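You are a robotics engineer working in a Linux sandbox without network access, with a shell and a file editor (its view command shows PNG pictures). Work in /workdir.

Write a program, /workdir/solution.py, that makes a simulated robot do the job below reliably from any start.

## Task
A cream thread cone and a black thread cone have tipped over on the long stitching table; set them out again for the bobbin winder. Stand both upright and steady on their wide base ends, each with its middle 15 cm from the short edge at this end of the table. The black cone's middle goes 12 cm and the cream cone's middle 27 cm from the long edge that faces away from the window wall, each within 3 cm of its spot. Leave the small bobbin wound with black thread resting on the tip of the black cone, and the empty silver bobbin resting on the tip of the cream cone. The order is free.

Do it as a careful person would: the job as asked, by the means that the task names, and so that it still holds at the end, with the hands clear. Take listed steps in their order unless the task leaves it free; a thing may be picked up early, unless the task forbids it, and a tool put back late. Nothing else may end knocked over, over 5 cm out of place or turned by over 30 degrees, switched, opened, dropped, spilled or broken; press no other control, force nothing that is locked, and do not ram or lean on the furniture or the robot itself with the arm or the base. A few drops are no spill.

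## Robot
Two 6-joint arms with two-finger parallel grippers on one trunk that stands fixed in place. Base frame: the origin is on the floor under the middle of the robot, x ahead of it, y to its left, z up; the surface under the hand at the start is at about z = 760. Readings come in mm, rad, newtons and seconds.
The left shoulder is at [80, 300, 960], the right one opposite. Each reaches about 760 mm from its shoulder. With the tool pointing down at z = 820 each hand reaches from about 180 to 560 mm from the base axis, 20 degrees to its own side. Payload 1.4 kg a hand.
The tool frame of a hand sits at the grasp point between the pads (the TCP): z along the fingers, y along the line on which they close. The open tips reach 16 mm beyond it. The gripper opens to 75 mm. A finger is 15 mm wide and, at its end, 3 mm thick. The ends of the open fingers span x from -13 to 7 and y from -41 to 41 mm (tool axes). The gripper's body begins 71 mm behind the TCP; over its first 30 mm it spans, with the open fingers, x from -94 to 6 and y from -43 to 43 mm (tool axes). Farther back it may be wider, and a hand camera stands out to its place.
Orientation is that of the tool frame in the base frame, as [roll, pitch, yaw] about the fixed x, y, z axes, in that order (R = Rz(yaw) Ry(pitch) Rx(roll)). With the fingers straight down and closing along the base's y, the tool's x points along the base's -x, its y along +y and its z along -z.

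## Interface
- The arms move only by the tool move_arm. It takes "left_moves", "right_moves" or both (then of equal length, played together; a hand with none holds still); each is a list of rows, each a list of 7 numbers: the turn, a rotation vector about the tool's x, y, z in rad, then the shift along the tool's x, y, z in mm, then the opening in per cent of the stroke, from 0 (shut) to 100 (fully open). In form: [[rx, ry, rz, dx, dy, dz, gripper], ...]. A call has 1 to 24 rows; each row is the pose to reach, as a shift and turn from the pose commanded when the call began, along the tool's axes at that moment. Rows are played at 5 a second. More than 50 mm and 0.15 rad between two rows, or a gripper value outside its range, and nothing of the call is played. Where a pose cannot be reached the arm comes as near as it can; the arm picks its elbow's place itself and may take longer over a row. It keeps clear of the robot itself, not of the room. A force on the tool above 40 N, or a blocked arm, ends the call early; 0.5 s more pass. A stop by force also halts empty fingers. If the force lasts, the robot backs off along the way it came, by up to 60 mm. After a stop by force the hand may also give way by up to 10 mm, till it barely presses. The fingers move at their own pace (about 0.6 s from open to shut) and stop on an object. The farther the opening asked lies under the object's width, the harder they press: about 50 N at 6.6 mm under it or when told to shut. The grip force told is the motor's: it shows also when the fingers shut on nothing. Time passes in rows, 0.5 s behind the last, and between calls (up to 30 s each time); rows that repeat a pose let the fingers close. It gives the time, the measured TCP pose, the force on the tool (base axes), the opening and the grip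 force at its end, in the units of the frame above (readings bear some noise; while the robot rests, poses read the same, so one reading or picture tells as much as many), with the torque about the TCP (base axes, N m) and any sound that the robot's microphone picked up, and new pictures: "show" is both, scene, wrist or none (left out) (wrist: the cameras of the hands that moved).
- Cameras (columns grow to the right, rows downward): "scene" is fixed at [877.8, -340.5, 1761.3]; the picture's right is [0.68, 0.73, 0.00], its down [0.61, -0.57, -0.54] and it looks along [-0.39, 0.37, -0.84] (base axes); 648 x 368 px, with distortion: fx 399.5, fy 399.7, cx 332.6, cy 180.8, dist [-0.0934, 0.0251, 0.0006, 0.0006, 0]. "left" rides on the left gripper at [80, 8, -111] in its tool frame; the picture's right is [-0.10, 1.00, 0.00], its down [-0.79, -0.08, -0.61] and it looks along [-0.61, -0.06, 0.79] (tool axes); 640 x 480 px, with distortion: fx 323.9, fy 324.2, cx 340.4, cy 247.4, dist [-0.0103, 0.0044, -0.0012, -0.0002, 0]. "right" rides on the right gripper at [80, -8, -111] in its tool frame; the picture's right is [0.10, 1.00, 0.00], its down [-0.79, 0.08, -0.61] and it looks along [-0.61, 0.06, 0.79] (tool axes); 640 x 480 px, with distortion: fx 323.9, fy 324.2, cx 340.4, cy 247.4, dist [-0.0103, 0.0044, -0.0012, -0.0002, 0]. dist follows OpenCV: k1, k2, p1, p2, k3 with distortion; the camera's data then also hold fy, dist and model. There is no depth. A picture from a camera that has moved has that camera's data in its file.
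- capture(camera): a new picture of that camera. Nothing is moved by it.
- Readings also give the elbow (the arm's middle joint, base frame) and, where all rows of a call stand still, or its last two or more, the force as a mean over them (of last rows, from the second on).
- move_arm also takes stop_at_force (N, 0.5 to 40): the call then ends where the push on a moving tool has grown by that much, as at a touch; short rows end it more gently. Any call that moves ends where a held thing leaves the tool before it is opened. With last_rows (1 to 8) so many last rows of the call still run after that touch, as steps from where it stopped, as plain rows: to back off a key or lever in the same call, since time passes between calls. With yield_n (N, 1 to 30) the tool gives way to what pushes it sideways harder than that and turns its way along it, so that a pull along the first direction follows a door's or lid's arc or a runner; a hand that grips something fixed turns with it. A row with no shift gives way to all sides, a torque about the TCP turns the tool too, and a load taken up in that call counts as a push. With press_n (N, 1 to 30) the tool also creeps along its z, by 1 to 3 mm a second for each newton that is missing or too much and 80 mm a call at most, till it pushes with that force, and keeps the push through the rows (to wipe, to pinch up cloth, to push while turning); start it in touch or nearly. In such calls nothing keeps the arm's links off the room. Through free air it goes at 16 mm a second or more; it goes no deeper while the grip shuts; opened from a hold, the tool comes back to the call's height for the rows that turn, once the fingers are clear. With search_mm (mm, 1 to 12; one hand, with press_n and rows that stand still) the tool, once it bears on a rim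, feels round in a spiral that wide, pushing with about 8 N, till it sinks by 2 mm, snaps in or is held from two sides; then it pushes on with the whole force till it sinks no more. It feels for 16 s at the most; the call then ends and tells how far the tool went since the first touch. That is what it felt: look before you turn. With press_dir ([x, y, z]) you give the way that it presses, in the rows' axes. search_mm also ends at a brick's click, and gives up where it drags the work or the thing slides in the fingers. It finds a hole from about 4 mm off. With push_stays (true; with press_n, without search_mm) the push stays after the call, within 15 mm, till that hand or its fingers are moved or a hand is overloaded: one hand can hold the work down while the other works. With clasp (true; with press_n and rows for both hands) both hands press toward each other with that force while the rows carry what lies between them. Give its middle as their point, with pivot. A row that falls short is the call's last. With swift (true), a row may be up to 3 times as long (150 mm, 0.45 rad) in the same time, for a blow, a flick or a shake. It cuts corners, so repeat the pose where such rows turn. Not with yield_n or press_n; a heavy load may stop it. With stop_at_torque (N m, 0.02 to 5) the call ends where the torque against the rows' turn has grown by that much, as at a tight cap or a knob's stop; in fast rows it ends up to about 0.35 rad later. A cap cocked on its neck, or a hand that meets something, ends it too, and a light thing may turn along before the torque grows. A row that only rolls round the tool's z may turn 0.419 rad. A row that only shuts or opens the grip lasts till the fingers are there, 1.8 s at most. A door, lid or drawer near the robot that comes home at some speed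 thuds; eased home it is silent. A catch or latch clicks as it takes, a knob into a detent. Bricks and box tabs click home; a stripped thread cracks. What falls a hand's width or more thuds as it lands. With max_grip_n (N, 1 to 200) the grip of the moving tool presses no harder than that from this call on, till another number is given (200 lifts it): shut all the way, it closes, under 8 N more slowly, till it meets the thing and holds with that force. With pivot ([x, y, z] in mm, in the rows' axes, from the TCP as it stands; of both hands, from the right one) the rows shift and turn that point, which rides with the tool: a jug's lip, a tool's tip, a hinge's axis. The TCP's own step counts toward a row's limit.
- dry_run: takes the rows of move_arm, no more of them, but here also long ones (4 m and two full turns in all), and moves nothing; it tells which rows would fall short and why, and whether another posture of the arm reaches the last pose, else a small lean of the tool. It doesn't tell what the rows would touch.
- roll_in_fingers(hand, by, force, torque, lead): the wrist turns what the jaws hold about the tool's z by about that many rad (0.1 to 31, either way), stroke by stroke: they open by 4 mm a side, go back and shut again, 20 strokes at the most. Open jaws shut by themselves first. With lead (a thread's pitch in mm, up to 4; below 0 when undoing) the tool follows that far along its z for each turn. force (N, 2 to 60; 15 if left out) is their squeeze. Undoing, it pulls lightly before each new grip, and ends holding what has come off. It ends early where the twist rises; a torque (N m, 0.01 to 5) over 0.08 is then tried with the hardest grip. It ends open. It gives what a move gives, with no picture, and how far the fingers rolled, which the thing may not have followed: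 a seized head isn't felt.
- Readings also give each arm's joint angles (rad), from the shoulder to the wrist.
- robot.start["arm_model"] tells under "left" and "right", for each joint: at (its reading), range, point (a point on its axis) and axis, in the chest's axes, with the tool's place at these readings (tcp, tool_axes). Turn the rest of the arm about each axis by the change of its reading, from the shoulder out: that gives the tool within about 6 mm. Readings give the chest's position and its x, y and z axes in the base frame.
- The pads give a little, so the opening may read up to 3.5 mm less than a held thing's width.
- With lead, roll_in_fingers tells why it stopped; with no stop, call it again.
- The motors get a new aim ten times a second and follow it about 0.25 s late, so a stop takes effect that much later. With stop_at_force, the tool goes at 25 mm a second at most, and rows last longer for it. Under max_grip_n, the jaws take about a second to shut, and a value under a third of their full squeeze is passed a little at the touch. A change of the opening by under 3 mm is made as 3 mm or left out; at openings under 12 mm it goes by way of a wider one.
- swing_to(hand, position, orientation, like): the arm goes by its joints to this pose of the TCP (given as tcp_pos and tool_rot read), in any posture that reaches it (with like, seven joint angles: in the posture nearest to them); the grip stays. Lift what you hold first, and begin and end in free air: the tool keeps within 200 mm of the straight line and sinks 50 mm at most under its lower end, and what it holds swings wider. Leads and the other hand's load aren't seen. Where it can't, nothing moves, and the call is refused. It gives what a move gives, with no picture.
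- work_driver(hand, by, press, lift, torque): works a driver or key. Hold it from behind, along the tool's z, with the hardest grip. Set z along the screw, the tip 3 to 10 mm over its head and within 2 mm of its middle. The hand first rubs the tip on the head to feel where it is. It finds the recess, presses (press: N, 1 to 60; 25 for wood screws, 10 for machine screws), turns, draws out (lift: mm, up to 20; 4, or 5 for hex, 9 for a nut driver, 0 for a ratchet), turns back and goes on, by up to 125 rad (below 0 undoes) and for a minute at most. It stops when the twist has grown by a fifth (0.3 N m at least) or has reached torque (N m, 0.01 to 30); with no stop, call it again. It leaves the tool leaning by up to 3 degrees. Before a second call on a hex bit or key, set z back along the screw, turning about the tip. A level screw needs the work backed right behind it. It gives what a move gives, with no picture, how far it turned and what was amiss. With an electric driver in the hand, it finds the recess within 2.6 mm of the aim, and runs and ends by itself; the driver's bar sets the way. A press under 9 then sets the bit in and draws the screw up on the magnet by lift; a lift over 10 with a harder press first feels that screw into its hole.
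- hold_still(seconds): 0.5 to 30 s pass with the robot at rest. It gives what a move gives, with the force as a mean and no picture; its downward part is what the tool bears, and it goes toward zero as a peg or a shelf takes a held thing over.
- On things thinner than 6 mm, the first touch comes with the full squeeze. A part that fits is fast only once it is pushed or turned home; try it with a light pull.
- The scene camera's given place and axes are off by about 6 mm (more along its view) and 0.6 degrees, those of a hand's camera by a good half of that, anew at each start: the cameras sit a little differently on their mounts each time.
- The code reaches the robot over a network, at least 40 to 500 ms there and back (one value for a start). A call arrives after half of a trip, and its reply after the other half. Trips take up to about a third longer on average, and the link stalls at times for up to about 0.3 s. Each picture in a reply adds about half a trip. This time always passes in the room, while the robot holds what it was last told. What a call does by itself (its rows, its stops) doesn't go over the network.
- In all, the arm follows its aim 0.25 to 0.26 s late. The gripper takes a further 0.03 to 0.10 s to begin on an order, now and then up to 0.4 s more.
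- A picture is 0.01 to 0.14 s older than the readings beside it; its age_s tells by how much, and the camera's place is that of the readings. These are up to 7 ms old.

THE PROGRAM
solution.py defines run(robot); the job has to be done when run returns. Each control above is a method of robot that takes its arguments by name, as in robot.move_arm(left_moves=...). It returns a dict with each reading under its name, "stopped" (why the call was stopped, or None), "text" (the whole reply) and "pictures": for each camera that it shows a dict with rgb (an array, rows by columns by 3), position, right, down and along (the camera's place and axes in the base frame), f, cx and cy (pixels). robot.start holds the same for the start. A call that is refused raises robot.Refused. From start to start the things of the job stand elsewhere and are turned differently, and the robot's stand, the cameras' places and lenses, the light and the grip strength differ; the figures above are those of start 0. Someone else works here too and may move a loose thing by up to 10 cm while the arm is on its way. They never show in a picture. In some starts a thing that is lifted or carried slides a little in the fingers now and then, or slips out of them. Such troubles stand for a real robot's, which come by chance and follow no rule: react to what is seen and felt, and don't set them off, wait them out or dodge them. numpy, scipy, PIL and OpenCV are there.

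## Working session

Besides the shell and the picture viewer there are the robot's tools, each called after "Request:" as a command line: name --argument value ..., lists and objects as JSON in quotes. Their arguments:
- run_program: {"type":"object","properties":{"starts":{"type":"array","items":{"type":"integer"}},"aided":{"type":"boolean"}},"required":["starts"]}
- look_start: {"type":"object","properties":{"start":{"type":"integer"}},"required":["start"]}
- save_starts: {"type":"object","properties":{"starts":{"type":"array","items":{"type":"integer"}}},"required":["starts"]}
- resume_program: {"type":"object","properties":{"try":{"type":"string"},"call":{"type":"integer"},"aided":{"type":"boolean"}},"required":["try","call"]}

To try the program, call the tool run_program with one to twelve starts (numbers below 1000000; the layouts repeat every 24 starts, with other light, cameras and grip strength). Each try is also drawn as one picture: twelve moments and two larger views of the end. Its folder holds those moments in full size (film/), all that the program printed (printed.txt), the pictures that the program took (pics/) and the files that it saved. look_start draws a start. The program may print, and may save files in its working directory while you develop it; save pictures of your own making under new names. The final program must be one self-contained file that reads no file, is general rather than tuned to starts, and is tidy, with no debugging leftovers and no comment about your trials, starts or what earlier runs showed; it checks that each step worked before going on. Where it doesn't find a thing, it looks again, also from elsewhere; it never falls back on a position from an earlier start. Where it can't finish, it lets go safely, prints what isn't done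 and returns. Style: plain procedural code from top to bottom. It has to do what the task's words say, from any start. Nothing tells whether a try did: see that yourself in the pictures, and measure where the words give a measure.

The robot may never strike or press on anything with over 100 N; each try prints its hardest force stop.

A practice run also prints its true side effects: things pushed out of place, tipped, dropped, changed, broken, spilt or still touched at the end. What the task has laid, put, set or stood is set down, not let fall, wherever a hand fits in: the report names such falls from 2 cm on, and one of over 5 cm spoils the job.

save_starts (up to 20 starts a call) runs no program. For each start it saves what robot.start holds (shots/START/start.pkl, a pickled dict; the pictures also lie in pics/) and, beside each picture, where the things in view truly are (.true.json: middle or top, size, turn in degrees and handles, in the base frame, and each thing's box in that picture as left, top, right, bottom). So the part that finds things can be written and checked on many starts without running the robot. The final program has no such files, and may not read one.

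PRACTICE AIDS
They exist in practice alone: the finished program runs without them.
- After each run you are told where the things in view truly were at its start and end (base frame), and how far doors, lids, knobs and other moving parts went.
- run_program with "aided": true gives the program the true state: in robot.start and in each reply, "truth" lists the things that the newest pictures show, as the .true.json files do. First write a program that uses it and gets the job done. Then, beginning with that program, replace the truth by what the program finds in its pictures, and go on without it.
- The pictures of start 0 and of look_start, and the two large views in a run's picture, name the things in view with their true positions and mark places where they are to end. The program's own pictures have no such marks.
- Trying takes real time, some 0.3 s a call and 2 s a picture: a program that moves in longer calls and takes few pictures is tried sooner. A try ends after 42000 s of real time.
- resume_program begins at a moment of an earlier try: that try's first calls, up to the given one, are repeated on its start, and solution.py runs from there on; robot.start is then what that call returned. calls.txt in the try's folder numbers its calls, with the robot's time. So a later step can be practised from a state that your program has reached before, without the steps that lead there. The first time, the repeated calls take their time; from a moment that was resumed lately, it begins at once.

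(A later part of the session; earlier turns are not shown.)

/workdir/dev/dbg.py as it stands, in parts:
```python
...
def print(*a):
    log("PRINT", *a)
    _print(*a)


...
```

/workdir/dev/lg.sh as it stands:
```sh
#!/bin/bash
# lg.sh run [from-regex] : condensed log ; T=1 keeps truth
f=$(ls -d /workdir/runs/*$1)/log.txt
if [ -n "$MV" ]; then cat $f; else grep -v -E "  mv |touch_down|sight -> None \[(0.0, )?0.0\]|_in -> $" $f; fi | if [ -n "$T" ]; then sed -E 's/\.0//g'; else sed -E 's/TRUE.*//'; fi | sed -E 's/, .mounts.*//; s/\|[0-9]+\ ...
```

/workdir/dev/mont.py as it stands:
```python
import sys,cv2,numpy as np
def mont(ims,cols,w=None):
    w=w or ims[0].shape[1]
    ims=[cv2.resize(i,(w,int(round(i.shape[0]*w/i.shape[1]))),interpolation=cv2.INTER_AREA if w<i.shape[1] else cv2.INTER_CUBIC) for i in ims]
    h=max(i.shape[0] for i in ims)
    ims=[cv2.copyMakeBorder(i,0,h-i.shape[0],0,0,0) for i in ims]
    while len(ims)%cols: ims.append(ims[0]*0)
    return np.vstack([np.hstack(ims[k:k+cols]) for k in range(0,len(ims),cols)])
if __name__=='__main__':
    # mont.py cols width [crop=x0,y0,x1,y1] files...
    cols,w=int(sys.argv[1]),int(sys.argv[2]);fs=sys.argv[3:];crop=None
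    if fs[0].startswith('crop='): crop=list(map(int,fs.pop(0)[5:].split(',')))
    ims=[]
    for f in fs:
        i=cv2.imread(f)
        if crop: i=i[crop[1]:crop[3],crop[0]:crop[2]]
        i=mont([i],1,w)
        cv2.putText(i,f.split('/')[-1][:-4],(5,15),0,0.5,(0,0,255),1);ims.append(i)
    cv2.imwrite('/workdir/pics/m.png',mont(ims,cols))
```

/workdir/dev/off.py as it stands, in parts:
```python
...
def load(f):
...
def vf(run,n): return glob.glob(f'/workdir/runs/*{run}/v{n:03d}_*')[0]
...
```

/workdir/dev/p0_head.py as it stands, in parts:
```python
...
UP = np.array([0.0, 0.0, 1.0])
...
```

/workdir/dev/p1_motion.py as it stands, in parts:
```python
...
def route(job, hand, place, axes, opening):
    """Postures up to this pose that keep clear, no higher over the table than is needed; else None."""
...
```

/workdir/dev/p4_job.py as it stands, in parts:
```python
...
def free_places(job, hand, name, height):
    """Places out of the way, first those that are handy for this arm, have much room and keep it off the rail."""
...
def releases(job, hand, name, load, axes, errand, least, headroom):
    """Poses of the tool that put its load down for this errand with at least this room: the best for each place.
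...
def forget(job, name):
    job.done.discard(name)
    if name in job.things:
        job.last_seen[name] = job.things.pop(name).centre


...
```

```bash
cd /workdir/dev; T=1 W=200 ./lg.sh 033_start429 2>/dev/null | head -50;  T=1 W=200 ./lg.sh 033_start429 2>/dev/null | grep -v "bobbins_in\|take_in" | awk '/LOOK 53/{f=1} f' | head -120; cat /workdir/runs/033_start429/printed.txt
```

```text
[7]   LOOK 0 scene find_table [] TRUE thread [633, 0, 787] 96; thread [634, 115, 787] 96; empty  [366, -282, 766] 0; bobbin [312, 62, 765] 0
[7] table_in -> (([226. , 199.5, 760. ]), (-0.38878743608118427))
[12]   LOOK 1 right survey [3] TRUE thread [633, 0, 787] 96; thread [634, 115, 787] 96; empty  [366, -282, 766] 0; bobbin [312, 62, 765] 0
[12] cones_in -> (0.65 [644.9 124.8 782.2] ax [-99  -2 -17])black (0.54 [650.3   4.4 786.3] ax [-99   2 -15])cream (0.50 [749.4  24.4 779.9] ax [ 90  37 -24])None (0.47 [718.8 138.4 785.4] ax [ 85  47
[12] bobbins_in -> (0.74 [318.8  57.6 750.7] ax [ -2   1 100]) (0.71 [ 375.7 -282.5  788.7] ax [ -3   2 100]) (0.44 [703.4  67.5 770.8] ax [ -2  -1 100])
[12] take_in -> (['black', 'cream', 'wound', 'empty'], 'clutter', 0
[21]   LOOK 2 right survey [1] TRUE thread [633, 0, 787] 96; thread [634, 115, 787] 96; empty  [366, -282, 766] 0; bobbin [312, 62, 765] 0; thread [685, -240, 822] 0; thread [765, -240, 822] 0
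[21] cones_in -> (0.67 [631.   -6.6 787.8] ax [-99  -8 -10])cream
[21] take_in -> (['cream'], 'clutter', 10
[28]   LOOK 3 right survey [4] TRUE thread [633, 0, 787] 96; thread [634, 115, 787] 96; empty  [366, -282, 766] 0; bobbin [312, 62, 765] 0; thread [685, -240, 822] 0; thread [765, -240, 822] 0
[28] cones_in -> (0.71 [635.8 105.1 771.7] ax [-99  -3 -11])black (0.65 [634.3 -12.2 782.5] ax [-99  -6 -10])cream (0.65 [ 698.2 -246.8  830.4] ax [ -6   6 100])None (0.46 [ 779.  -245.4  831.2] ax [ 
[28] take_in -> (['black', 'cream'], 'clutter', 18
[28] attend_to === black
[28] pick_up === wound ['aside']
[28] plan_grasp -> wound ['aside'] right cost -2.22 [317.   56.6 761.6] head 36 lean 16 op 48 room 28
[38]   LOOK 4 right look_closely [1] TRUE thread [633, 0, 787] 96; thread [634, 115, 787] 96; empty  [366, -282, 766] 0; bobbin [312, 62, 765] 0
[38] bobbins_in -> (0.71 [325.4  66.1 760.9] ax [ -4   1 100])
[38] take_in -> (['wound'], 'clutter', 0
[38] plan_grasp -> wound ['aside'] right cost -2.36 [323.3  65.3 771.7] head 28 lean 17 op 48 room 27
[46]   LOOK 5 right hover_over [3] TRUE thread [633, 0, 787] 96; thread [634, 115, 787] 96; empty  [366, -282, 766] 0; bobbin [312, 62, 765] 0
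[46] sight -> (0.76 [322.3  66.7 762.6] ax [ -8   3 100]) moved [-3.2  0.6  1.8]
[49]   LOOK 6 right reach_round [3] TRUE thread [633, 0, 787] 96; thread [634, 115, 787] 96; empty  [366, -282, 766] 0; bobbin [312, 62, 765] 0
[49] sight -> (0.75 [319.8  70.  762.9] ax [ -5   3 100]) moved [-2.5  3.3  0.2]
[54]   LOOK 7 right reach_round [1] TRUE thread [633, 0, 787] 96; thread [634, 115, 787] 96; empty  [366, -282, 766] 0; bobbin [312, 62, 765] 0
[54] sight -> (0.66 [319.8  70.2 763. ] ax [ -5   4 100]) moved [-0.   0.1  0.1]
[62]   LOOK 8 right reach_round [2] TRUE thread [633, 0, 787] 96; thread [634, 115, 787] 96; empty  [366, -282, 766] 0; bobbin [312, 62, 765] 0
[62] sight -> (0.67 [320.5  69.6 763.8] ax [ -5   4 100]) moved [ 6.2  2.8 -5. ]
[62] reach_round -> (00 [-0.6  0.3 12.6] ax [-26   3 -97])
[67] name_by_feel -> ('wound', 22.6, 'wound')
[69]   LOOK 9 right check_load [2] TRUE thread [633, 0, 787] 96; thread [634, 115, 787] 96; empty  [366, -282, 766] 0; bobbin [313, 62, 789] 1
[69] check_load -> ('(00 [-2.   0.2 15.3] ax [-18   2 -98])', [(0.72)])
[69] put_aside === right
[75]   LOOK 10 right check_load [3] TRUE thread [633, 0, 787] 96; thread [634, 115, 787] 96; empty  [366, -282, 766] 0; bobbin [516, -144, 804] 2; thread [685, -240, 822] 0; thread [765, -240, 822] 0
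[75] check_load -> ('(00 [-3.2  0.1 16.1] ax [-17   1 -99])', [(0.73)])
[75] carry -> aside [ 512.2 -142.8  780.9] head 4 lean 17
[80] let_go === right
[86] pick_up === black ['spot']
[86] plan_grasp -> black ['spot'] left cost -3.10 [621.9 104.6 773.2] head 2 lean 45 op 75 room 11
[96]   LOOK 11 left look_closely [4] TRUE thread [633, 0, 787] 96; thread [634, 115, 787] 96; empty  [366, -282, 766] 0; bobbin [518, -142, 765] 0; thread [685, -240, 822] 0; thread [765, -240, 822] 0
[96] cones_in -> (0.58 [635.3 108.2 801.8] ax [-99  -2 -14])black (0.53 [637.5  -7.5 799.5] ax [-99  -1 -12])cream
[96] take_in -> (['black', 'cream'], 'clutter', 4
[96] plan_grasp -> black ['spot'] left cost -3.59 [621.5 107.9 802.9] head 1 lean 45 op 75 room 41
[104]   LOOK 12 left hover_over [5] TRUE thread [633, 0, 787] 96; thread [634, 115, 787] 96; empty  [366, -282, 766] 0; bobbin [518, -142, 765] 0; thread [685, -240, 822] 0; thread [765, -240, 822] 0
[104] sight -> (0.42 [634.8  -6.4 802.3] ax [-99  -4 -15]) moved [-2.6  1.1  2.8]
[104] sight -> (0.54 [631.4 108.2 802.6] ax [-99  -3 -14]) moved [-4.   0.1  0.9]
[108]   LOOK 13 left reach_round [7] TRUE thread [633, 0, 787] 96; thread [634, 115, 787] 96; empty  [366, -282, 766] 0; bobbin [518, -142, 765] 0; thread [685, -240, 822] 0; thread [765, -240, 822] 0
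[108] sight -> (0.55 [630.6 110.7 800.2] ax [-99  -3 -15]) moved [-0.7  2.4 -2.4]
[112]   LOOK 14 left reach_round [4] TRUE thread [633, 0, 787] 96; thread [634, 115, 787] 96; empty  [366, -282, 766] 0; bobbin [518, -142, 765] 0; thread [685, -240, 822] 0; thread [765, -240, 822] 0
[112] sight -> (0.62 [628.9 110.9 799.3] ax [-99  -3 -15]) moved [-1.7  0.2 -0.9]
[112] reach_round -> (00 [-6.8 -0.2 10.8] ax [ 81  -1 -59])
[379]   LOOK 53 right hover_over [1] 
[379] sight -> (0.65 [ 357.8 -282.9  772.2] ax [ -1   5 100]) moved [ 0.3  0.4 -2.2]
[383]   LOOK 54 right reach_round [2] 
[383] sight -> (0.53 [ 359.  -283.   769.9] ax [ -2   5 100]) moved [ 1.1 -0.2 -2.3]
[388]   LOOK 55 right reach_round [3] 
[388] sight -> (0.52 [ 360.7 -281.5  767.3] ax [  0   7 100]) moved [ 1.7  1.6 -2.6]
[395]   LOOK 56 right reach_round [5] 
[395] sight -> (0.51 [ 363.  -282.7  766. ] ax [ -1   8 100]) moved [-1.5  0.5  0.7]
[395] reach_round -> (00 [ 0.1  0.3 13.4] ax [-48   3 -88])
[400] name_by_feel -> ('empty', 25, 'empty')
[402]   LOOK 57 right check_load [2] 
[402] check_load -> ('(00 [-0.7 -0.3 14.8] ax [-51   4 -86])', [(0.78)])
[407]   LOOK 58 right check_load [9] 
[407] check_load -> ('(00 [-1.1  0.1 15.9] ax [-50   3 -87])', [(0.72)])
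[407] carry -> tip [391.9 -75.7 918.9] head -4 lean 32
[407]   LOOK 59 right check_load [3] 
[407] check_load -> ('(00 [-1.3  0.1 16.2] ax [-49   3 -87])', [(0.7)])
[407] sight -> (0.64 [401.5 -94.2 828.3] ax [ -3   6 100]) moved [ -2.3 -13.3 -10.3]
[407] place_over_tip -> (None, ([ -1.7, -12.9, -42. ]))
[412]   LOOK 60 right check_load [4] 
[412] check_load -> ('(00 [-1.2 -0.1 15.6] ax [-50   3 -87])', [(0.67)])
[412] sight -> (0.67 [401.3 -93.7 827.2] ax [ -4   6 100]) moved [-0.2  0.5 -1.1]
[412] place_over_tip -> (None, ([  0.8,   0.3, -11.7]))
[418]   LOOK 61 right check_load [4] 
[418] check_load -> ('(00 [-1.1 -0.4 15.2] ax [-51   3 -86])', [(0.67)])
[418] sight -> (0.62 [398.9 -91.3 827.3] ax [ -3   6 100]) moved [-2.4  2.4  0.1]
[418] place_over_tip -> ((904.6), ([ 6.7,  1.1, -0.8]))
[426]   LOOK 62 right check_load [2] 
[426] check_load -> ('(00 [-1.  -0.3 15.1] ax [-51   3 -86])', [(0.67)])
[426] sight -> (0.60 [400.5 -92.4 827. ] ax [ -4   6 100]) moved [ 1.7 -1.1 -0.3]
[426] place_over_tip -> ((904.6), ([ 0.8, -2. , -0.5]))
[426] let_go === right
[433] check_bobbin === empty right
[433]   LOOK 63 right check_bobbin [2] 
[433] sight -> (0.50 [400.6 -94.7 828.9] ax [ -3   6 100]) moved [ 0.  -2.3  1.9]
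[433] bobbin_on_tip -> (0.75 [403.3 -88.8 893.8] ax [ -2   6 100]) off [ 4.6  1.6 -3.3]
[433] attend_to === wound
[433] pick_up === wound ['tip', 'aside']
[433] plan_grasp -> wound ['tip', 'aside'] left cost -27 [484.  179.  774.7] head 12 lean 16 op 48 room 34
[444]   LOOK 64 left look_closely [7] 
[444] sight -> (0.58 [408.7  86.7 823.3] ax [ -7   0 100]) moved [ 0.9  5.  -5.1]
[444] sight -> None [(0.58), (0.58), 0]
[444] plan_grasp -> wound ['tip', 'aside'] left cost -2.22 [479.5 181.7 774.6] head 12 lean 17 op 48 room 37
[450]   LOOK 65 left hover_over [7] 
[450] sight -> None [(0.14)]
[450] sight -> (0.73 [477.5 182.1 762.8] ax [ -8   0 100]) moved [-4.1  0.  -1. ]
[456]   LOOK 66 left reach_round [3] 
[456] sight -> (0.66 [477.  181.  763.3] ax [ -7   1 100]) moved [-0.5 -1.1  0.5]
[460]   LOOK 67 left reach_round [11] 
[460] sight -> (0.64 [476.1 181.  762.1] ax [ -7   0 100]) moved [-0.9 -0.  -1.3]
[469]   LOOK 68 left reach_round [3] 
[469] sight -> (0.63 [476.3 181.2 763.2] ax [ -6  -1 100]) moved [ 5.3  0.9 -3.4]
[469] reach_round -> (00 [-1.8  0.2 11.9] ax [-22   0 -98])
[474] name_by_feel -> ('wound', 22.6, 'wound')
[476]   LOOK 69 left check_load [4] TRUE thread [399, -89, 822] 0; thread [404, 92, 822] 0; empty  [400, -87, 891] 0; bobbin [468, 185, 794] 180
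[476] check_load -> ('(00 [-3.1  0.1 13.6] ax [-16  -3 -99])', [(0.64)])
[482]   LOOK 70 left check_load [4] TRUE thread [399, -89, 822] 0; thread [404, 92, 822] 0; empty  [400, -87, 891] 0; bobbin [399, 91, 929] 179
[482] check_load -> ('(00 [-2.7  0.2 13.1] ax [-16  -2 -99])', [(0.66)])
[482] carry -> tip [396.   82.6 908.7] head 4 lean 17
[482]   LOOK 71 left check_load [10] TRUE thread [399, -89, 822] 0; thread [404, 92, 822] 0; empty  [400, -87, 891] 0; bobbin [399, 91, 929] 179
[482] check_load -> ('(00 [-3.2  0.1 13.7] ax [-15  -1 -99])', [(0.7)])
[482] sight -> (0.53 [408.9  81.9 829.6] ax [ -7   1 100]) moved [1.1 0.1 1.1]
[482] place_over_tip -> (None, ([  3.4,   0.3, -34.3]))
[488]   LOOK 72 left check_load [4] TRUE thread [399, -89, 822] 0; thread [404, 92, 822] 0; empty  [400, -87, 891] 0; bobbin [401, 92, 906] 179
[488] check_load -> ('(00 [-2.9 -0.6 13.6] ax [-15  -3 -99])', [(0.62)])
[488] sight -> (0.53 [408.6  82.3 829.9] ax [-10   1 100]) moved [-0.3  0.4  0.4]
[488] place_over_tip -> (None, ([ -0.4,  -1. , -10.9]))
[498]   LOOK 73 left check_load [3] TRUE thread [399, -89, 822] 0; thread [404, 92, 822] 0; empty  [400, -87, 891] 0; bobbin [399, 93, 891] 180
[498] check_load -> ('(00 [-3.4  0.1 14.2] ax [-15   0 -99])', [(0.66)])
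[498] sight -> (0.52 [406.8  82.8 831.3] ax [-10   1  99]) moved [-1.8  0.5  1.4]
[498] place_over_tip -> ((904.3), ([ 8.1, -0.8, -1.6]))
[504]   LOOK 74 left check_load [3] TRUE thread [399, -89, 822] 0; thread [404, 92, 822] 0; empty  [400, -87, 891] 0; bobbin [407, 89, 891] 179; thread [685, -240, 822] 0
[504] check_load -> ('(00 [-4.5  0.4 15.1] ax [-14   1 -99])', [(0.63)])
[504] sight -> (0.52 [407.2  82.8 830.7] ax [-10   1  99]) moved [ 0.3 -0.  -0.6]
[504] place_over_tip -> ((904.3), ([-1.1,  2.6, -1.9]))
[504] let_go === left
[512] check_bobbin === wound left
[512]   LOOK 75 left check_bobbin [17] TRUE thread [399, -89, 822] 0; thread [404, 92, 822] 0; empty  [400, -87, 891] 0; bobbin [407, 89, 890] 180
[512] sight -> (0.45 [410.7  82.2 830.9] ax [-10   2 100]) moved [ 3.5 -0.6  0.2]
[512] bobbin_on_tip -> (0.58 [407.8  80.9 897.7] ax [-10   1 100]) off [ 3.8 -2.3 -1.1]
[512] review === 
[512] check_bobbin === wound
[517]   LOOK 76 left check_bobbin [4] TRUE thread [399, -89, 822] 0; thread [404, 92, 822] 0; empty  [400, -87, 891] 0; bobbin [407, 89, 890] 180
[517] sight -> (0.48 [410.   81.3 830.6] ax [-10   1 100]) moved [-0.7 -0.9 -0.3]
[517] bobbin_on_tip -> (0.62 [407.   79.6 897.5] ax [ -9   1 100]) off [ 3.7 -2.2 -1.1]
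[517] check_bobbin === empty
[527]   LOOK 77 right check_bobbin [5] TRUE thread [399, -89, 822] 0; thread [404, 92, 822] 0; empty  [400, -87, 891] 0; bobbin [407, 89, 890] 180; thread [685, -240, 822] 0; thread [765, -240, 822] 0
[527] sight -> (0.52 [402.7 -94.  827.4] ax [ -7   4 100]) moved [ 2.2  0.7 -1.5]
[527] bobbin_on_tip -> (0.68 [401.6 -88.4 892.4] ax [ -6   4 100]) off [ 3.4  2.7 -3. ]
[527] check_spot === black 24
[532]   LOOK 78 right overviews [14] TRUE thread [399, -89, 822] 0; thread [404, 92, 822] 0; empty  [400, -87, 891] 0; bobbin [407, 89, 890] 180
[532] set_right -> (False, ([  93.1,  188.4, 1127.5]))
[540]   LOOK 79 right overviews [28, 27, 2] TRUE thread [399, -89, 822] 0; thread [404, 92, 822] 0; empty  [400, -87, 891] 0; bobbin [407, 89, 890] 180
[540] set_right -> (False, ([  84.9,  244.6, 1106. ]))
[544]   LOOK 80 right overviews [2] TRUE thread [399, -89, 822] 0; thread [404, 92, 822] 0; empty  [400, -87, 891] 0; bobbin [407, 89, 890] 180
[544] set_right -> (np.True_, ([  92.2,  -28.6, 1120. ]))
[544] sight -> None [(01), (0.32), (0.11)]
[544] shift_spots -> (False, 'shift', ([35.4,  5.3,  0. ]), False)
[544] check_spot === cream 24
[548]   LOOK 81 right overviews [2] TRUE thread [399, -89, 822] 0; thread [404, 92, 822] 0; empty  [400, -87, 891] 0; bobbin [407, 89, 890] 180
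[548] set_right -> (np.True_, ([  91.4,  -78.4, 1129.8]))
[548] sight -> (0.44 [369.  -91.4 823. ] ax [  0   0 100]) moved [-33.7   2.6   0.5]
[548] shift_spots -> (np.True_, 'shift', ([33.7, -2.6,  0. ]), {'cream': ([ -5.1, -19.9])})
[553]   LOOK 82 right overviews [24] TRUE thread [399, -89, 822] 0; thread [404, 92, 822] 0; empty  [400, -87, 891] 0; bobbin [407, 89, 890] 180
[553] set_right -> (False, ([  96.4,  189.5, 1130.5]))
[559]   LOOK 83 right overviews [27, 3] TRUE thread [399, -89, 822] 0; thread [404, 92, 822] 0; empty  [400, -87, 891] 0; bobbin [407, 89, 890] 180
[559] set_right -> (False, ([ 117.7,  273. , 1061.7]))
[562]   LOOK 84 right overviews [3] TRUE thread [399, -89, 822] 0; thread [404, 92, 822] 0; empty  [400, -87, 891] 0; bobbin [407, 89, 890] 180
[562] set_right -> (np.True_, ([  94.2,  -19.4, 1118.5]))
[566]   LOOK 85 right overviews [4] TRUE thread [399, -89, 822] 0; thread [404, 92, 822] 0; empty  [400, -87, 891] 0; bobbin [407, 89, 890] 180
[566] set_right -> (np.True_, ([  91.6,  -74.6, 1128.8]))
[570]   LOOK 86 right overviews [10] TRUE thread [399, -89, 822] 0; thread [404, 92, 822] 0; empty  [400, -87, 891] 0; bobbin [407, 89, 890] 180
[570] set_right -> (np.True_, ([  91.6,  -29.1, 1118.5]))
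[574]   LOOK 87 right overviews [3] TRUE thread [399, -89, 822] 0; thread [404, 92, 822] 0; empty  [400, -87, 891] 0; bobbin [407, 89, 890] 180
[574] set_right -> (np.True_, ([  90.9, -126.2, 1128.1]))
[579] END {'empty', 'black', 'cream', 'wound'} {'black': 2, 'cream': 1, 'wound': 2, 'empty': 1}
Setback: the black cone is not where it was.
While drawing back: the right arm stopped: stopped in row 17 (right hand): the arm was blocked (hand on something outside); the commanded pose is now the measured one.
While drawing back: the right arm stopped: stopped in row 23 (right hand): the arm was blocked (hand on something outside); the commanded pose is now the measured one.
```

```bash
cd /workdir/dev; T=1 W=200 ./lg.sh 033_start431 2>/dev/null | grep -E "plan_grasp|PRINT|===|carry|LOOK.*(look_closely|hunt)" | head -130; ls /workdir/runs/033_start431 | grep -v pkl
```

```text
[25] attend_to === black
[25] pick_up === black ['spot']
[25] plan_grasp -> black ['spot'] left cost -3.44 [588.1 123.3 805.3] head -1 lean 45 op 75 room 41
[39]   LOOK 4 left look_closely [12] TRUE thread [583, 0, 787] 96; thread [584, 115, 787] 96; empty  [502, -23, 766] 0; bobbin [268, 154, 765] 0; thread [757, -240, 822] 0
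[39] plan_grasp -> black ['spot'] left cost -3.58 [569.7 111.2 791.2] head 2 lean 30 op 75 room 26
[62] carry -> spot [350.4  87.8 836.2] head 59 lean 66
[66] let_go === left
[71] check_cone === black left
[71] check_spot === black 17
[88] attend_to === cream
[88] pick_up === cream ['spot']
[88] plan_grasp -> cream ['spot'] left cost -3.43 [573.3  -3.3 791.1] head 3 lean 45 op 75 room 29
[98]   LOOK 15 left look_closely [1] TRUE thread [583, 0, 787] 96; thread [353, 86, 822] 0; empty  [502, -23, 766] 0; bobbin [268, 154, 765] 0; thread [757, -240, 822] 0; thread [837, -240, 822] 0
[98] plan_grasp -> cream ['spot'] left cost -3.58 [567.6  -7.  794.5] head 4 lean 45 op 75 room 33
[125] carry -> spot [348.4 -63.1 835.9] head 44 lean 52
[129] let_go === left
[135] check_cone === cream left
[135] check_spot === cream 17
[144] attend_to === wound
[144] pick_up === wound ['tip', 'aside']
[144] plan_grasp -> wound ['tip', 'aside'] left cost -1.88 [287.9 190.5 778. ] head 12 lean 1 op 48 room 25
[152]   LOOK 24 left look_closely [2] TRUE thread [350, -63, 822] 0; thread [353, 86, 822] 0; empty  [502, -23, 766] 0; bobbin [268, 154, 765] 0
[152] plan_grasp -> wound ['tip', 'aside'] left cost -1.73 [273.5 148.5 772. ] head 60 lean 15 op 48 room 15
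[177] carry -> tip [353.   86.3 906.2] head 4 lean 15
[184] let_go === left
[190] check_bobbin === wound left
[190] attend_to === empty
[190] pick_up === empty ['tip', 'aside']
[190] plan_grasp -> empty ['tip', 'aside'] right cost -2.11 [510.8 -20.6 783.4] head -4 lean 17 op 48 room 25
[200]   LOOK 34 right look_closely [2] TRUE thread [440, -75, 823] 1; thread [353, 86, 822] 0; empty  [502, -23, 766] 0; bobbin [351, 86, 890] 0; thread [757, -240, 822] 0
[200] plan_grasp -> empty ['tip', 'aside'] right cost -2.29 [499.5  -8.  792.8] head -4 lean 16 op 48 room 29
[223] carry -> tip [342.9 -63.  910.4] head -4 lean 17
[223] PRINT Setback: the cream cone is not where it was.
[223] recover === 
[223] put_aside === right
[228] carry -> aside [ 483.4 -139.3  780.1] head 4 lean 17
[232] let_go === right
[238] attend_to === cream
[238] hunt === cream
[242]   LOOK 42 right hunt [3] TRUE thread [363, -14, 787] 96; thread [353, 86, 822] 0; empty  [485, -145, 766] 0; bobbin [351, 86, 890] 0
[242] pick_up === cream ['spot', 'aside']
[242] plan_grasp -> cream ['spot', 'aside'] left cost -1.70 [358.2  10.4 800.5] head -55 lean 30 op 75 room 7
[256]   LOOK 43 left look_closely [1] TRUE thread [363, -14, 787] 96; thread [353, 86, 822] 0; empty  [485, -145, 766] 0; bobbin [351, 86, 890] 0
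[256] plan_grasp -> cream ['spot', 'aside'] right cost -2.45 [350.3 -10.  793.8] head -37 lean 34 op 75 room 13
[270]   LOOK 44 right look_closely [2] TRUE thread [363, -14, 787] 96; thread [353, 86, 822] 0; empty  [485, -145, 766] 0; bobbin [351, 86, 890] 0
[270] plan_grasp -> cream ['spot', 'aside'] left cost -1.67 [354.5   8.2 794.5] head -55 lean 30 op 75 room 6
[285]   LOOK 45 left look_closely [11] TRUE thread [363, -14, 787] 96; thread [353, 86, 822] 0; empty  [485, -145, 766] 0; bobbin [351, 86, 890] 0
[285] plan_grasp -> cream ['spot', 'aside'] right cost -2.44 [350.5  -9.9 793.8] head -37 lean 34 op 75 room 13
[299]   LOOK 46 right look_closely [2] TRUE thread [363, -14, 787] 96; thread [353, 86, 822] 0; empty  [485, -145, 766] 0; bobbin [351, 86, 890] 0
[299] plan_grasp -> cream ['spot', 'aside'] left cost -1.67 [354.9   8.3 794.1] head -55 lean 30 op 75 room 6
[313]   LOOK 47 left look_closely [1] TRUE thread [363, -14, 787] 96; thread [353, 86, 822] 0; empty  [485, -145, 766] 0; bobbin [351, 86, 890] 0
[313] plan_grasp -> cream ['spot', 'aside'] right cost -2.44 [350.1  -9.9 793.9] head -37 lean 34 op 75 room 13
[328]   LOOK 48 right look_closely [2] TRUE thread [363, -14, 787] 96; thread [353, 86, 822] 0; empty  [485, -145, 766] 0; bobbin [351, 86, 890] 0
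[328] PRINT Setback: the cream cone is somewhere else at each look.
[328] recover === 
[328] attend_to === cream
[328] pick_up === cream ['spot', 'aside']
[328] plan_grasp -> cream ['spot', 'aside'] left cost -1.66 [354.4   8.3 794.4] head -55 lean 30 op 75 room 6
[343]   LOOK 49 left look_closely [0] TRUE thread [363, -14, 787] 96; thread [353, 86, 822] 0; empty  [485, -145, 766] 0; bobbin [351, 86, 890] 0
[343] plan_grasp -> cream ['spot', 'aside'] right cost -2.45 [350.2  -9.9 793.9] head -37 lean 34 op 75 room 13
[358]   LOOK 50 right look_closely [2] TRUE thread [363, -14, 787] 96; thread [353, 86, 822] 0; empty  [485, -145, 766] 0; bobbin [351, 86, 890] 0
[358] plan_grasp -> cream ['spot', 'aside'] left cost -1.68 [354.6   8.1 794.1] head -55 lean 30 op 75 room 7
[373]   LOOK 51 left look_closely [0] TRUE thread [363, -14, 787] 96; thread [353, 86, 822] 0; empty  [485, -145, 766] 0; bobbin [351, 86, 890] 0
[373] plan_grasp -> cream ['spot', 'aside'] right cost -2.45 [350.3 -10.2 793.7] head -37 lean 34 op 75 room 13
[387]   LOOK 52 right look_closely [3] TRUE thread [363, -14, 787] 96; thread [353, 86, 822] 0; empty  [485, -145, 766] 0; bobbin [351, 86, 890] 0
[387] plan_grasp -> cream ['spot', 'aside'] left cost -1.72 [354.6   7.7 794.2] head -55 lean 30 op 75 room 7
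[402]   LOOK 53 left look_closely [1] TRUE thread [363, -14, 787] 96; thread [353, 86, 822] 0; empty  [485, -145, 766] 0; bobbin [351, 86, 890] 0
[402] plan_grasp -> cream ['spot', 'aside'] right cost -2.44 [350.3  -9.9 793.5] head -37 lean 34 op 75 room 13
[416]   LOOK 54 right look_closely [3] TRUE thread [363, -14, 787] 96; thread [353, 86, 822] 0; empty  [485, -145, 766] 0; bobbin [351, 86, 890] 0
[416] PRINT Setback: the cream cone is somewhere else at each look.
[416] recover === 
[416] attend_to === cream
[416] pick_up === cream ['spot', 'aside']
[416] plan_grasp -> cream ['spot', 'aside'] left cost -1.72 [354.8   7.7 794.3] head -55 lean 30 op 75 room 7
[431]   LOOK 55 left look_closely [19] TRUE thread [363, -14, 787] 96; thread [353, 86, 822] 0; empty  [485, -145, 766] 0; bobbin [351, 86, 890] 0
[431] plan_grasp -> cream ['spot', 'aside'] right cost -2.44 [350.   -9.8 793.7] head -37 lean 34 op 75 room 13
[445]   LOOK 56 right look_closely [2] TRUE thread [363, -14, 787] 96; thread [353, 86, 822] 0; empty  [485, -145, 766] 0; bobbin [351, 86, 890] 0
[445] plan_grasp -> cream ['spot', 'aside'] left cost -1.70 [355.1   8.1 794. ] head -55 lean 30 op 75 room 7
[460]   LOOK 57 left look_closely [1] TRUE thread [363, -14, 787] 96; thread [353, 86, 822] 0; empty  [485, -145, 766] 0; bobbin [351, 86, 890] 0
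[460] plan_grasp -> cream ['spot', 'aside'] right cost -2.45 [350.3 -10.1 793.7] head -37 lean 34 op 75 room 13
[475]   LOOK 58 right look_closely [2] TRUE thread [363, -14, 787] 96; thread [353, 86, 822] 0; empty  [485, -145, 766] 0; bobbin [351, 86, 890] 0
[475] plan_grasp -> cream ['spot', 'aside'] left cost -1.71 [355.1   8.  793.9] head -55 lean 30 op 75 room 7
[490]   LOOK 59 left look_closely [1] TRUE thread [363, -14, 787] 96; thread [353, 86, 822] 0; empty  [485, -145, 766] 0; bobbin [351, 86, 890] 0
[490] plan_grasp -> cream ['spot', 'aside'] right cost -2.45 [350.2 -10.  793.6] head -37 lean 34 op 75 room 13
[504]   LOOK 60 right look_closely [2] TRUE thread [363, -14, 787] 96; thread [353, 86, 822] 0; empty  [485, -145, 766] 0; bobbin [351, 86, 890] 0
[504] PRINT Setback: the cream cone is somewhere else at each look.
[504] recover === 
[504] attend_to === cream
[504] pick_up === cream ['spot', 'aside']
[504] plan_grasp -> cream ['spot', 'aside'] left cost -1.72 [354.9   7.8 793.9] head -55 lean 30 op 75 room 7
[519]   LOOK 61 left look_closely [1] TRUE thread [363, -14, 787] 96; thread [353, 86, 822] 0; empty  [485, -145, 766] 0; bobbin [351, 86, 890] 0
[519] plan_grasp -> cream ['spot', 'aside'] right cost -2.44 [350.3  -9.7 793.6] head -37 lean 34 op 75 room 13
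[533]   LOOK 62 right look_closely [2] TRUE thread [363, -14, 787] 96; thread [353, 86, 822] 0; empty  [485, -145, 766] 0; bobbin [351, 86, 890] 0
[533] plan_grasp -> cream ['spot', 'aside'] left cost -1.69 [355.    8.2 793.9] head -55 lean 30 op 75 room 7
[548]   LOOK 63 left look_closely [2] TRUE thread [363, -14, 787] 96; thread [353, 86, 822] 0; empty  [485, -145, 766] 0; bobbin [351, 86, 890] 0
[548] plan_grasp -> cream ['spot', 'aside'] right cost -2.44 [350.4  -9.8 793.6] head -37 lean 34 op 75 room 13
[562]   LOOK 64 right look_closely [2] TRUE thread [363, -14, 787] 96; thread [353, 86, 822] 0; empty  [485, -145, 766] 0; bobbin [351, 86, 890] 0
[562] plan_grasp -> cream ['spot', 'aside'] left cost -1.72 [355.    7.9 793.8] head -55 lean 30 op 75 room 7
[578]   LOOK 65 left look_closely [16] TRUE thread [363, -14, 787] 96; thread [353, 86, 822] 0; empty  [485, -145, 766] 0; bobbin [351, 86, 890] 0
[578] plan_grasp -> cream ['spot', 'aside'] right cost -2.44 [350.   -9.8 793.5] head -37 lean 34 op 75 room 13
[592]   LOOK 66 right look_closely [4] TRUE thread [363, -14, 787] 96; thread [353, 86, 822] 0; empty  [485, -145, 766] 0; bobbin [351, 86, 890] 0
[592] PRINT Setback: the cream cone is somewhere else at each look.
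[592] recover === 
[592] attend_to === cream
[592] pick_up === cream ['spot', 'aside']
[592] plan_grasp -> cream ['spot', 'aside'] left cost -1.70 [354.9   8.1 794. ] head -55 lean 30 op 75 room 7
[608]   LOOK 67 left look_closely [0] TRUE thread [363, -14, 787] 96; thread [353, 86, 822] 0; empty  [485, -145, 766] 0; bobbin [351, 86, 890] 0
[608] plan_grasp -> cream ['spot', 'aside'] right cost -2.45 [350.3 -10.1 793.5] head -37 lean 34 op 75 room 13
[622]   LOOK 68 right look_closely [2] TRUE thread [363, -14, 787] 96; thread [353, 86, 822] 0; empty  [485, -145, 766] 0; bobbin [351, 86, 890] 0
[622] plan_grasp -> cream ['spot', 'aside'] left cost -1.70 [354.8   8.  793.9] head -55 lean 30 op 75 room 7
[638]   LOOK 69 left look_closely [1] TRUE thread [363, -14, 787] 96; thread [353, 86, 822] 0; empty  [485, -145, 766] 0; bobbin [351, 86, 890] 0
[638] plan_grasp -> cream ['spot', 'aside'] right cost -2.44 [350.1  -9.9 793.7] head -37 lean 34 op 75 room 13
[652]   LOOK 70 right look_closely [11] TRUE thread [363, -14, 787] 96; thread [353, 86, 822] 0; empty  [485, -145, 766] 0; bobbin [351, 86, 890] 0
[652] plan_grasp -> cream ['spot', 'aside'] left cost -1.69 [354.8   8.2 794.2] head -55 lean 30 op 75 room 7
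[668]   LOOK 71 left look_closely [1] TRUE thread [363, -14, 787] 96; thread [353, 86, 822] 0; empty  [485, -145, 766] 0; bobbin [351, 86, 890] 0
[668] plan_grasp -> cream ['spot', 'aside'] right cost -2.44 [350.3  -9.7 793.7] head -37 lean 34 op 75 room 13
[682]   LOOK 72 right look_closely [2] TRUE thread [363, -14, 787] 96; thread [353, 86, 822] 0; empty  [485, -145, 766] 0; bobbin [351, 86, 890] 0
[682] PRINT Setback: the cream cone is somewhere else at each look.
[682] recover === 
[682] attend_to === cream
[682] pick_up === cream ['spot', 'aside']
[682] plan_grasp -> cream ['spot', 'aside'] left cost -1.70 [354.9   8.  794. ] head -55 lean 30 op 75 room 7
[697]   LOOK 73 left look_closely [0] TRUE thread [363, -14, 787] 96; thread [353, 86, 822] 0; empty  [485, -145, 766] 0; bobbin [351, 86, 890] 0
[697] plan_grasp -> cream ['spot', 'aside'] right cost -2.45 [350.6 -10.2 793.5] head -37 lean 34 op 75 room 13
[711]   LOOK 74 right look_closely [5] TRUE thread [363, -14, 787] 96; thread [353, 86, 822] 0; empty  [485, -145, 766] 0; bobbin [351, 86, 890] 0
[711] plan_grasp -> cream ['spot', 'aside'] left cost -1.70 [354.9   8.1 794.3] head -55 lean 30 op 75 room 7
[726]   LOOK 75 left look_closely [1] TRUE thread [363, -14, 787] 96; thread [353, 86, 822] 0; empty  [485, -145, 766] 0; bobbin [351, 86, 890] 0
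[726] plan_grasp -> cream ['spot', 'aside'] right cost -2.45 [350.5 -10.1 793.4] head -37 lean 34 op 75 room 13
[740]   LOOK 76 right look_closely [2] TRUE thread [363, -14, 787] 96; thread [353, 86, 822] 0; empty  [485, -145, 766] 0; bobbin [351, 86, 890] 0
[740] plan_grasp -> cream ['spot', 'aside'] left cost -1.71 [354.9   7.9 793.9] head -55 lean 30 op 75 room 7
calls.txt
film
film.png
log.txt
pics
printed.txt
solution.py
```

```bash
cd /workdir/dev; T=1 W=220 ./lg.sh 033_start418 2>/dev/null | grep -B14 -A22 "not where it was" | head -90
```

```text
[215]   LOOK 38 left reach_round [5] TRUE thread [440, -73, 822] 0; thread [421, 115, 822] 0; empty  [442, -71, 891] 0; bobbin [514, 167, 765] 0
[215] sight -> (0.67 [520.2 168.5 757.3] ax [ -1   1 100]) moved [ 1.2  0.7 -0.8]
[222]   LOOK 39 left reach_round [3] TRUE thread [440, -73, 822] 0; thread [421, 115, 822] 0; empty  [442, -71, 891] 0; bobbin [514, 167, 765] 0
[222] sight -> (0.66 [519.2 168.8 758.6] ax [  1  -2 100]) moved [ 5.4  1.4 -4.8]
[222] reach_round -> (00 [ 1.1 -0.1 11.9] ax [-28  -2 -96])
[226] name_by_feel -> ('wound', 23.1, 'wound')
[228]   LOOK 40 left check_load [5] TRUE thread [440, -73, 822] 0; thread [421, 115, 822] 0; empty  [442, -71, 891] 0; bobbin [512, 168, 792] 1
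[228] check_load -> ('(00 [ 1.   0.9 11.7] ax [-27   0 -96])', [(0.65)])
[233]   LOOK 41 left check_load [7] TRUE thread [440, -73, 822] 0; thread [421, 115, 822] 0; empty  [442, -71, 891] 0; bobbin [448, 73, 931] 1
[233] check_load -> ('(00 [ 1.9  0.4 11.8] ax [-28   1 -96])', [(0.66)])
[233] carry -> tip [446.8  73.2 906.9] head 4 lean 17
[233]   LOOK 42 left check_load [2] TRUE thread [440, -73, 822] 0; thread [421, 115, 822] 0; empty  [442, -71, 891] 0; bobbin [448, 73, 931] 1
[233] check_load -> ('(00 [ 1.9  0.4 11.8] ax [-28   2 -96])', [(0.65)])
[233] sight -> None [(07), (08), (07)]
[233] PRINT Setback: the black cone is not where it was.
[233] recover === 
[233] put_aside === left
[233] carry -> None
[233] PRINT While drawing back: there is no free place for the wound bobbin.
[243] let_go === left
[250] attend_to === black
[250] hunt === black
[253]   LOOK 43 left hunt [1] TRUE thread [440, -73, 822] 0; thread [420, 115, 822] 0; empty  [442, -71, 891] 0; bobbin [470, 53, 765] 0
[253] sight -> (0.57 [448.1 -73.9 814.5] ax [  0  -1 100]) moved [ 12.2 -13.9 -15. ]
[253] cones_in -> (0.68 [417.6 117.2 827.4] ax [ -3  -3 100])black (0.45 [835.  113.9 780.2] ax [ 94  26 -23])None
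[253] bobbins_in -> (0.74 [473.4  57.4 757.3] ax [  0  -1 100])
[253] take_in -> (['black', 'wound'], 'clutter', 3
[253] pick_up === wound ['aside']
[253] plan_grasp -> wound ['aside'] left cost -0.88 [471.   55.  767.8] head 44 lean 23 op 38 room 8
[262]   LOOK 44 left look_closely [7] TRUE thread [440, -73, 822] 0; thread [420, 115, 822] 0; empty  [442, -71, 891] 0; bobbin [470, 53, 765] 0
[262] sight -> None [(0.1), (0.27), (0.24)]
[262] cones_in -> (0.56 [419.8 118.6 822.1] ax [  0   0 100])black
[262] bobbins_in -> (0.72 [471.9  58.6 759.9] ax [ -1  -1 100])
[262] take_in -> (['black', 'wound'], 'clutter', 4
[262] plan_grasp -> wound ['aside'] left cost -0.68 [469.4  56.2 770.3] head 44 lean 24 op 38 room 6
[272]   LOOK 45 left hover_over [8] TRUE thread [440, -73, 822] 0; thread [420, 115, 822] 0; empty  [442, -71, 891] 0; bobbin [470, 53, 765] 0
[272] sight -> None [(0)]
```

```bash
cd /workdir/dev; cat off.py t110.py t107.py t103.py
```

```text
import sys,glob,pickle,json,time
sys.path.insert(0,'/workdir/dev')
from mont import mont
import os
for _p in ('p0_head','p1_motion','p2_vision','p3_find','p4_job'):
    if os.path.exists(f'/workdir/dev/{_p}.py'): exec(compile(open(f'/workdir/dev/{_p}.py').read(),_p,'exec'))
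np.set_printoptions(precision=1,suppress=True,linewidth=220)
NS=SimpleNamespace
def true_corner(s):
    t=json.load(open(f'/workdir/shots/{s%24}/pics/000_scene.true.json'))['things']
    b=t[1]['centre'];return np.array([250+50*round((b[0]-634)/50),150+50*round((b[1]-65)/50),760.])
MOUNTS={}
def fake(r,s):
    job=NS(reply=r,robot=NS(capture=lambda camera:r),mount_errors=MOUNTS.setdefault(s,{h:[] for h in SIDE}),load={h:None for h in SIDE},scene_shift=np.zeros(3),corner=true_corner(s),table_axes=np.diag([1.,-1,1]),cones={},bobbins=[],clutter=np.zeros((0,4)))
    job.rail=balls(np.vstack([on_table(job,*RAIL_POST,np.arange(0,450,20.0)),on_table(job,np.arange(100,900,20.0),RAIL_POST[1],450)]),25)
    return job
def snapview(f):
    r=pickle.load(open(f,'rb'));job=fake(r,int(f.split('start')[-1].split('/')[0].split('_')[0]))
    return job,look(job,list(r['pictures'])[0]),r.get('truth')
def startview(s,cam='scene'):
    r=pickle.load(open(f'/workdir/shots/{s}/start.pkl','rb'));job=fake(r,s)
    return job,look(job,cam),json.load(open(f'/workdir/shots/{s}/pics/000_scene.true.json'))['things']
def draw(view,things,k=2,crop=None,text=''):
    im=view.rgb[...,::-1].copy()
    e=view.hidden-cv2.erode(view.hidden,np.ones((3,3),np.uint8));im[e>0]=(255,128,0)
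    im=cv2.resize(im,None,fx=k,fy=k,interpolation=cv2.INTER_CUBIC)
    for t,c in zip(things,[(0,0,255),(0,200,0),(255,0,255),(0,200,255)]*5):
        for p in outline_in_picture(view,t)[1]: cv2.circle(im,tuple(np.round(((p+.5)*k-.5)).astype(int).tolist()),1,c,-1)
    if crop is not None:
        im=cv2.getRectSubPix(im,(int(crop[2]*k),int(crop[3]*k)),(float(crop[0]*k),float(crop[1]*k)))
    cv2.putText(im,text,(4,14),0,0.5,(255,0,0),1)
    return im
def save(ims,cols,w=None): cv2.imwrite('/workdir/pics/m.png',mont(ims,cols,w))
def load(f):
    d=pickle.load(open(f,'rb'));job=NS(**d['job']);v=NS(**d['view'])
    if not hasattr(job,'spot_shift'): job.spot_shift=np.zeros(3)
    v.rgb=cv2.imdecode(d['rgb'],1);v.hidden=cv2.imdecode(d['hidden'],0);v.edges=sharp_edges(v.rgb);v.glare=glare_in(v.rgb)
    for t in [*job.things.values(),*[l for l in job.load.values() if l]]:
        if len(t.shape)==len(CONE): t.shape=CONE
    for t in job.things.values():
        if t.shape is not CONE: t.shape=SOME_BOBBIN
    T=[t for t in d['truth'] or [] if 'centre' in t and ('cone' in t['name'] or 'bobbin' in t['name'])]
    return job,v,T
def hand_views(pat='01[123]_*'): return [f for f in sorted(glob.glob(f'/workdir/runs/{pat}/v*.pkl')) if '_scene_' not in f]
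def vf(run,n): return glob.glob(f'/workdir/runs/*{run}/v{n:03d}_*')[0]
def remask(job,v,hand):
    v.hidden[:]=0
    for h in SIDE:
        place,axes=read_pose(job,h);opening=job.reply[h+'_opening']
        if h==hand:
            finger = FINGER_CORNERS + [0, opening / 2, 0]
            for corners in (finger, finger * [1, -1, 1], BODY_CORNERS):
                cv2.fillConvexPoly(v.hidden, cv2.convexHull(np.round(project(v, place + corners @ axes.T)).astype(np.int32)), 1)
        else: cover(v, arm_balls(h, joints_for(h, place, axes), opening))
    v.hidden = cv2.dilate(v.hidden, np.ones((5, 5), np.uint8))
from off import *
import off
for run,n in eval(sys.argv[1]):
    job,v,T=load(vf(run,n))
    if run[-3:]=='410':take_in(job,v)
    else: job.things['empty']=sight(v,job.things['empty'],35.)
    print(run,job.aim['right'][0],joints_for('right',*job.aim['right'])*100,job.corner,{k:t.centre for k,t in job.things.items()})
    for att in range(3):
        job.attempts['empty']=att
        t=time.time();g=plan_grasp(job,'empty',['tip','aside']);th=job.things['empty']
        print(att,g and (g.hand,g.place,np.degrees(heading_of(g.axes)),np.degrees(lean_of(g.axes)),g.room),time.time()-t)
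    off.go_along=lambda job,hand,path:print('go',pose_at(hand,path[-1])[0],np.degrees(heading_of(pose_at(hand,path[-1])[1])),len(path))
    off.look=lambda *a:None;off.make_way=lambda *a:None
    t=time.time();look_closely(job,'empty',heading_of(g.axes),['right']);print(time.time()-t)
from off import *
import copy,off
src=open('p3_find.py').read();src=src[src.index('def lightness'):src.index('def table_grid')]
V={'old':src,
 'clip':src.replace("np.nancumsum(lightness(view, places), axis=1)","np.nancumsum(np.maximum(lightness(view, places), 0.0), axis=1)"),
 'clip_half':src.replace("np.nancumsum(lightness(view, places), axis=1) * reach / 750","np.nancumsum(np.maximum(lightness(view, places), 0.0), axis=1) * reach / 1500"),
 'clip_100':src.replace("np.nancumsum(lightness(view, places), axis=1)","np.nancumsum(np.maximum(lightness(view, places), 0.0), axis=1)").replace('140.0, 6.0','110.0, 6.0')}
F={}
for k in sys.argv[1:]: d=dict(vars(off));exec(V[k],d);F[k]=d['set_right']
res={k:np.zeros((2,3),int) for k in F};bad0={k:[] for k in F}
for f in sorted(glob.glob('/workdir/runs/03[123]_*/v*_overviews*'))+sorted(glob.glob('/workdir/runs/030_*/v*right*')):
    if '032_start407' in f: continue
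    job,v0,T=load(f);p=on_table(job,150,200,60.)
    for k,sr in F.items():
        rng=np.random.default_rng(int(f.split('/v')[-1][:3]))
        v=copy.copy(v0);ok=sr(job,v);res[k][0,0 if ok else 1]+=1
        if not ok: bad0[k].append(f[14:31]);continue
        w=copy.copy(v);w.position=v.position+rng.normal(size=3)*[15,15,6];w.axes=Rotation.from_rotvec(rng.normal(size=3)*np.radians(4)).apply(v.axes)
        ok=sr(job,w)
        ray=w.axes.T@(v.axes@(p-v.position));q=w.position+ray*(p[2]-w.position[2])/ray[2]
        res[k][1,2 if ok and np.linalg.norm(q-p)>7 else 0 if ok else 1]+=1
for k in F: print(k,res[k].tolist(),bad0[k])
from off import *
ims=[];E=[]
for f in sorted(glob.glob(f'/workdir/runs/{sys.argv[1]}/v*_overviews*')):
    job,v,T=load(f);s=int(f.split('start')[1][:3]);tc=true_corner(s);ok=set_right(job,v);out=[];S=[]
    for name in SPOTS:
        if name in job.things and stands(job.things[name]) and off_spot(job,name,job.things[name])<60:
            seen=sight(v,upright(job.things[name]),70.)
            t=min((np.array(t['centre'],float) for t in T if 'cone' in t['name']),key=lambda c:np.linalg.norm(c-spot(job,name)))
            if seen is None: out.append(f'{name} NONE');continue
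            e=(job.table_axes@(seen.centre-job.corner)-(t-tc)*[1,-1,1])[:2];S.append(seen);E.append(e)
            out.append(f'{name} {seen.score:.2f} {e}')
    if len(sys.argv)<3 or not ok or 'NONE' in str(out) or any(np.abs(e).max()>4.5 for e in E[-len(S):]) or min(t.score for t in S)<.5:
        print(s,f.split('/')[-1][:10],ok,*out);ims.append(draw(v,S,2,(330,200,360,220),str(s)))
E=np.array(E);print(len(E),E.mean(0),E.std(0),np.abs(E).max(0))
if ims: save(ims[:12],3,520)
```

```bash
cd /workdir/dev; export OMP_NUM_THREADS=1 OPENBLAS_NUM_THREADS=1; cat > t120.py <<'E'
from off import *
import off
job,v,T=load(vf('033_start418',42))
forget(job,'black');hand='left'
print(job.corner,{k:t.centre for k,t in job.things.items()},job.attempts,{k:len(c) for k,c in job.clutter.items()})
P=free_places(job,hand,'wound',6.)
print(np.array(P))
load_=job.load[hand]
for place,axes in releases(job,hand,'wound',load_,job.aim[hand][1],'aside',1.,35.):
    print(place,route(job,hand,place+35*UP,axes,0.) is not None)
E
python3 t120.py
```

```text
[298.9 191.7 760. ] {'cream': array([435.8, -60. , 829.4])} {'black': 1, 'cream': 1, 'wound': 1, 'empty': 0} {'scene': 84, 'hand': 24}
[[ 593.2  118.5  766. ]
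 [ 592.7   73.5  766. ]
 [ 592.2   28.5  766. ]
 [ 591.7  -16.5  766. ]
 [ 591.3  -61.5  766. ]
 [ 454.8 -195.   766. ]
 [ 590.8 -106.5  766. ]
 [ 499.8 -195.5  766. ]
 [ 545.3 -151.   766. ]
 [ 409.8 -194.5  766. ]
 [ 590.3 -151.5  766. ]
 [ 499.3 -240.5  766. ]
 [ 544.8 -196.   766. ]
 [ 454.3 -240.   766. ]
 [ 589.8 -196.5  766. ]
 [ 544.3 -241.   766. ]
 [ 498.9 -285.5  766. ]
 [ 589.3 -241.5  766. ]
 [ 543.9 -286.   766. ]
 [ 588.9 -286.5  766. ]
 [ 364.8 -194.1  766. ]
 [ 409.3 -239.5  766. ]
 [ 364.4 -239.1  766. ]]
```

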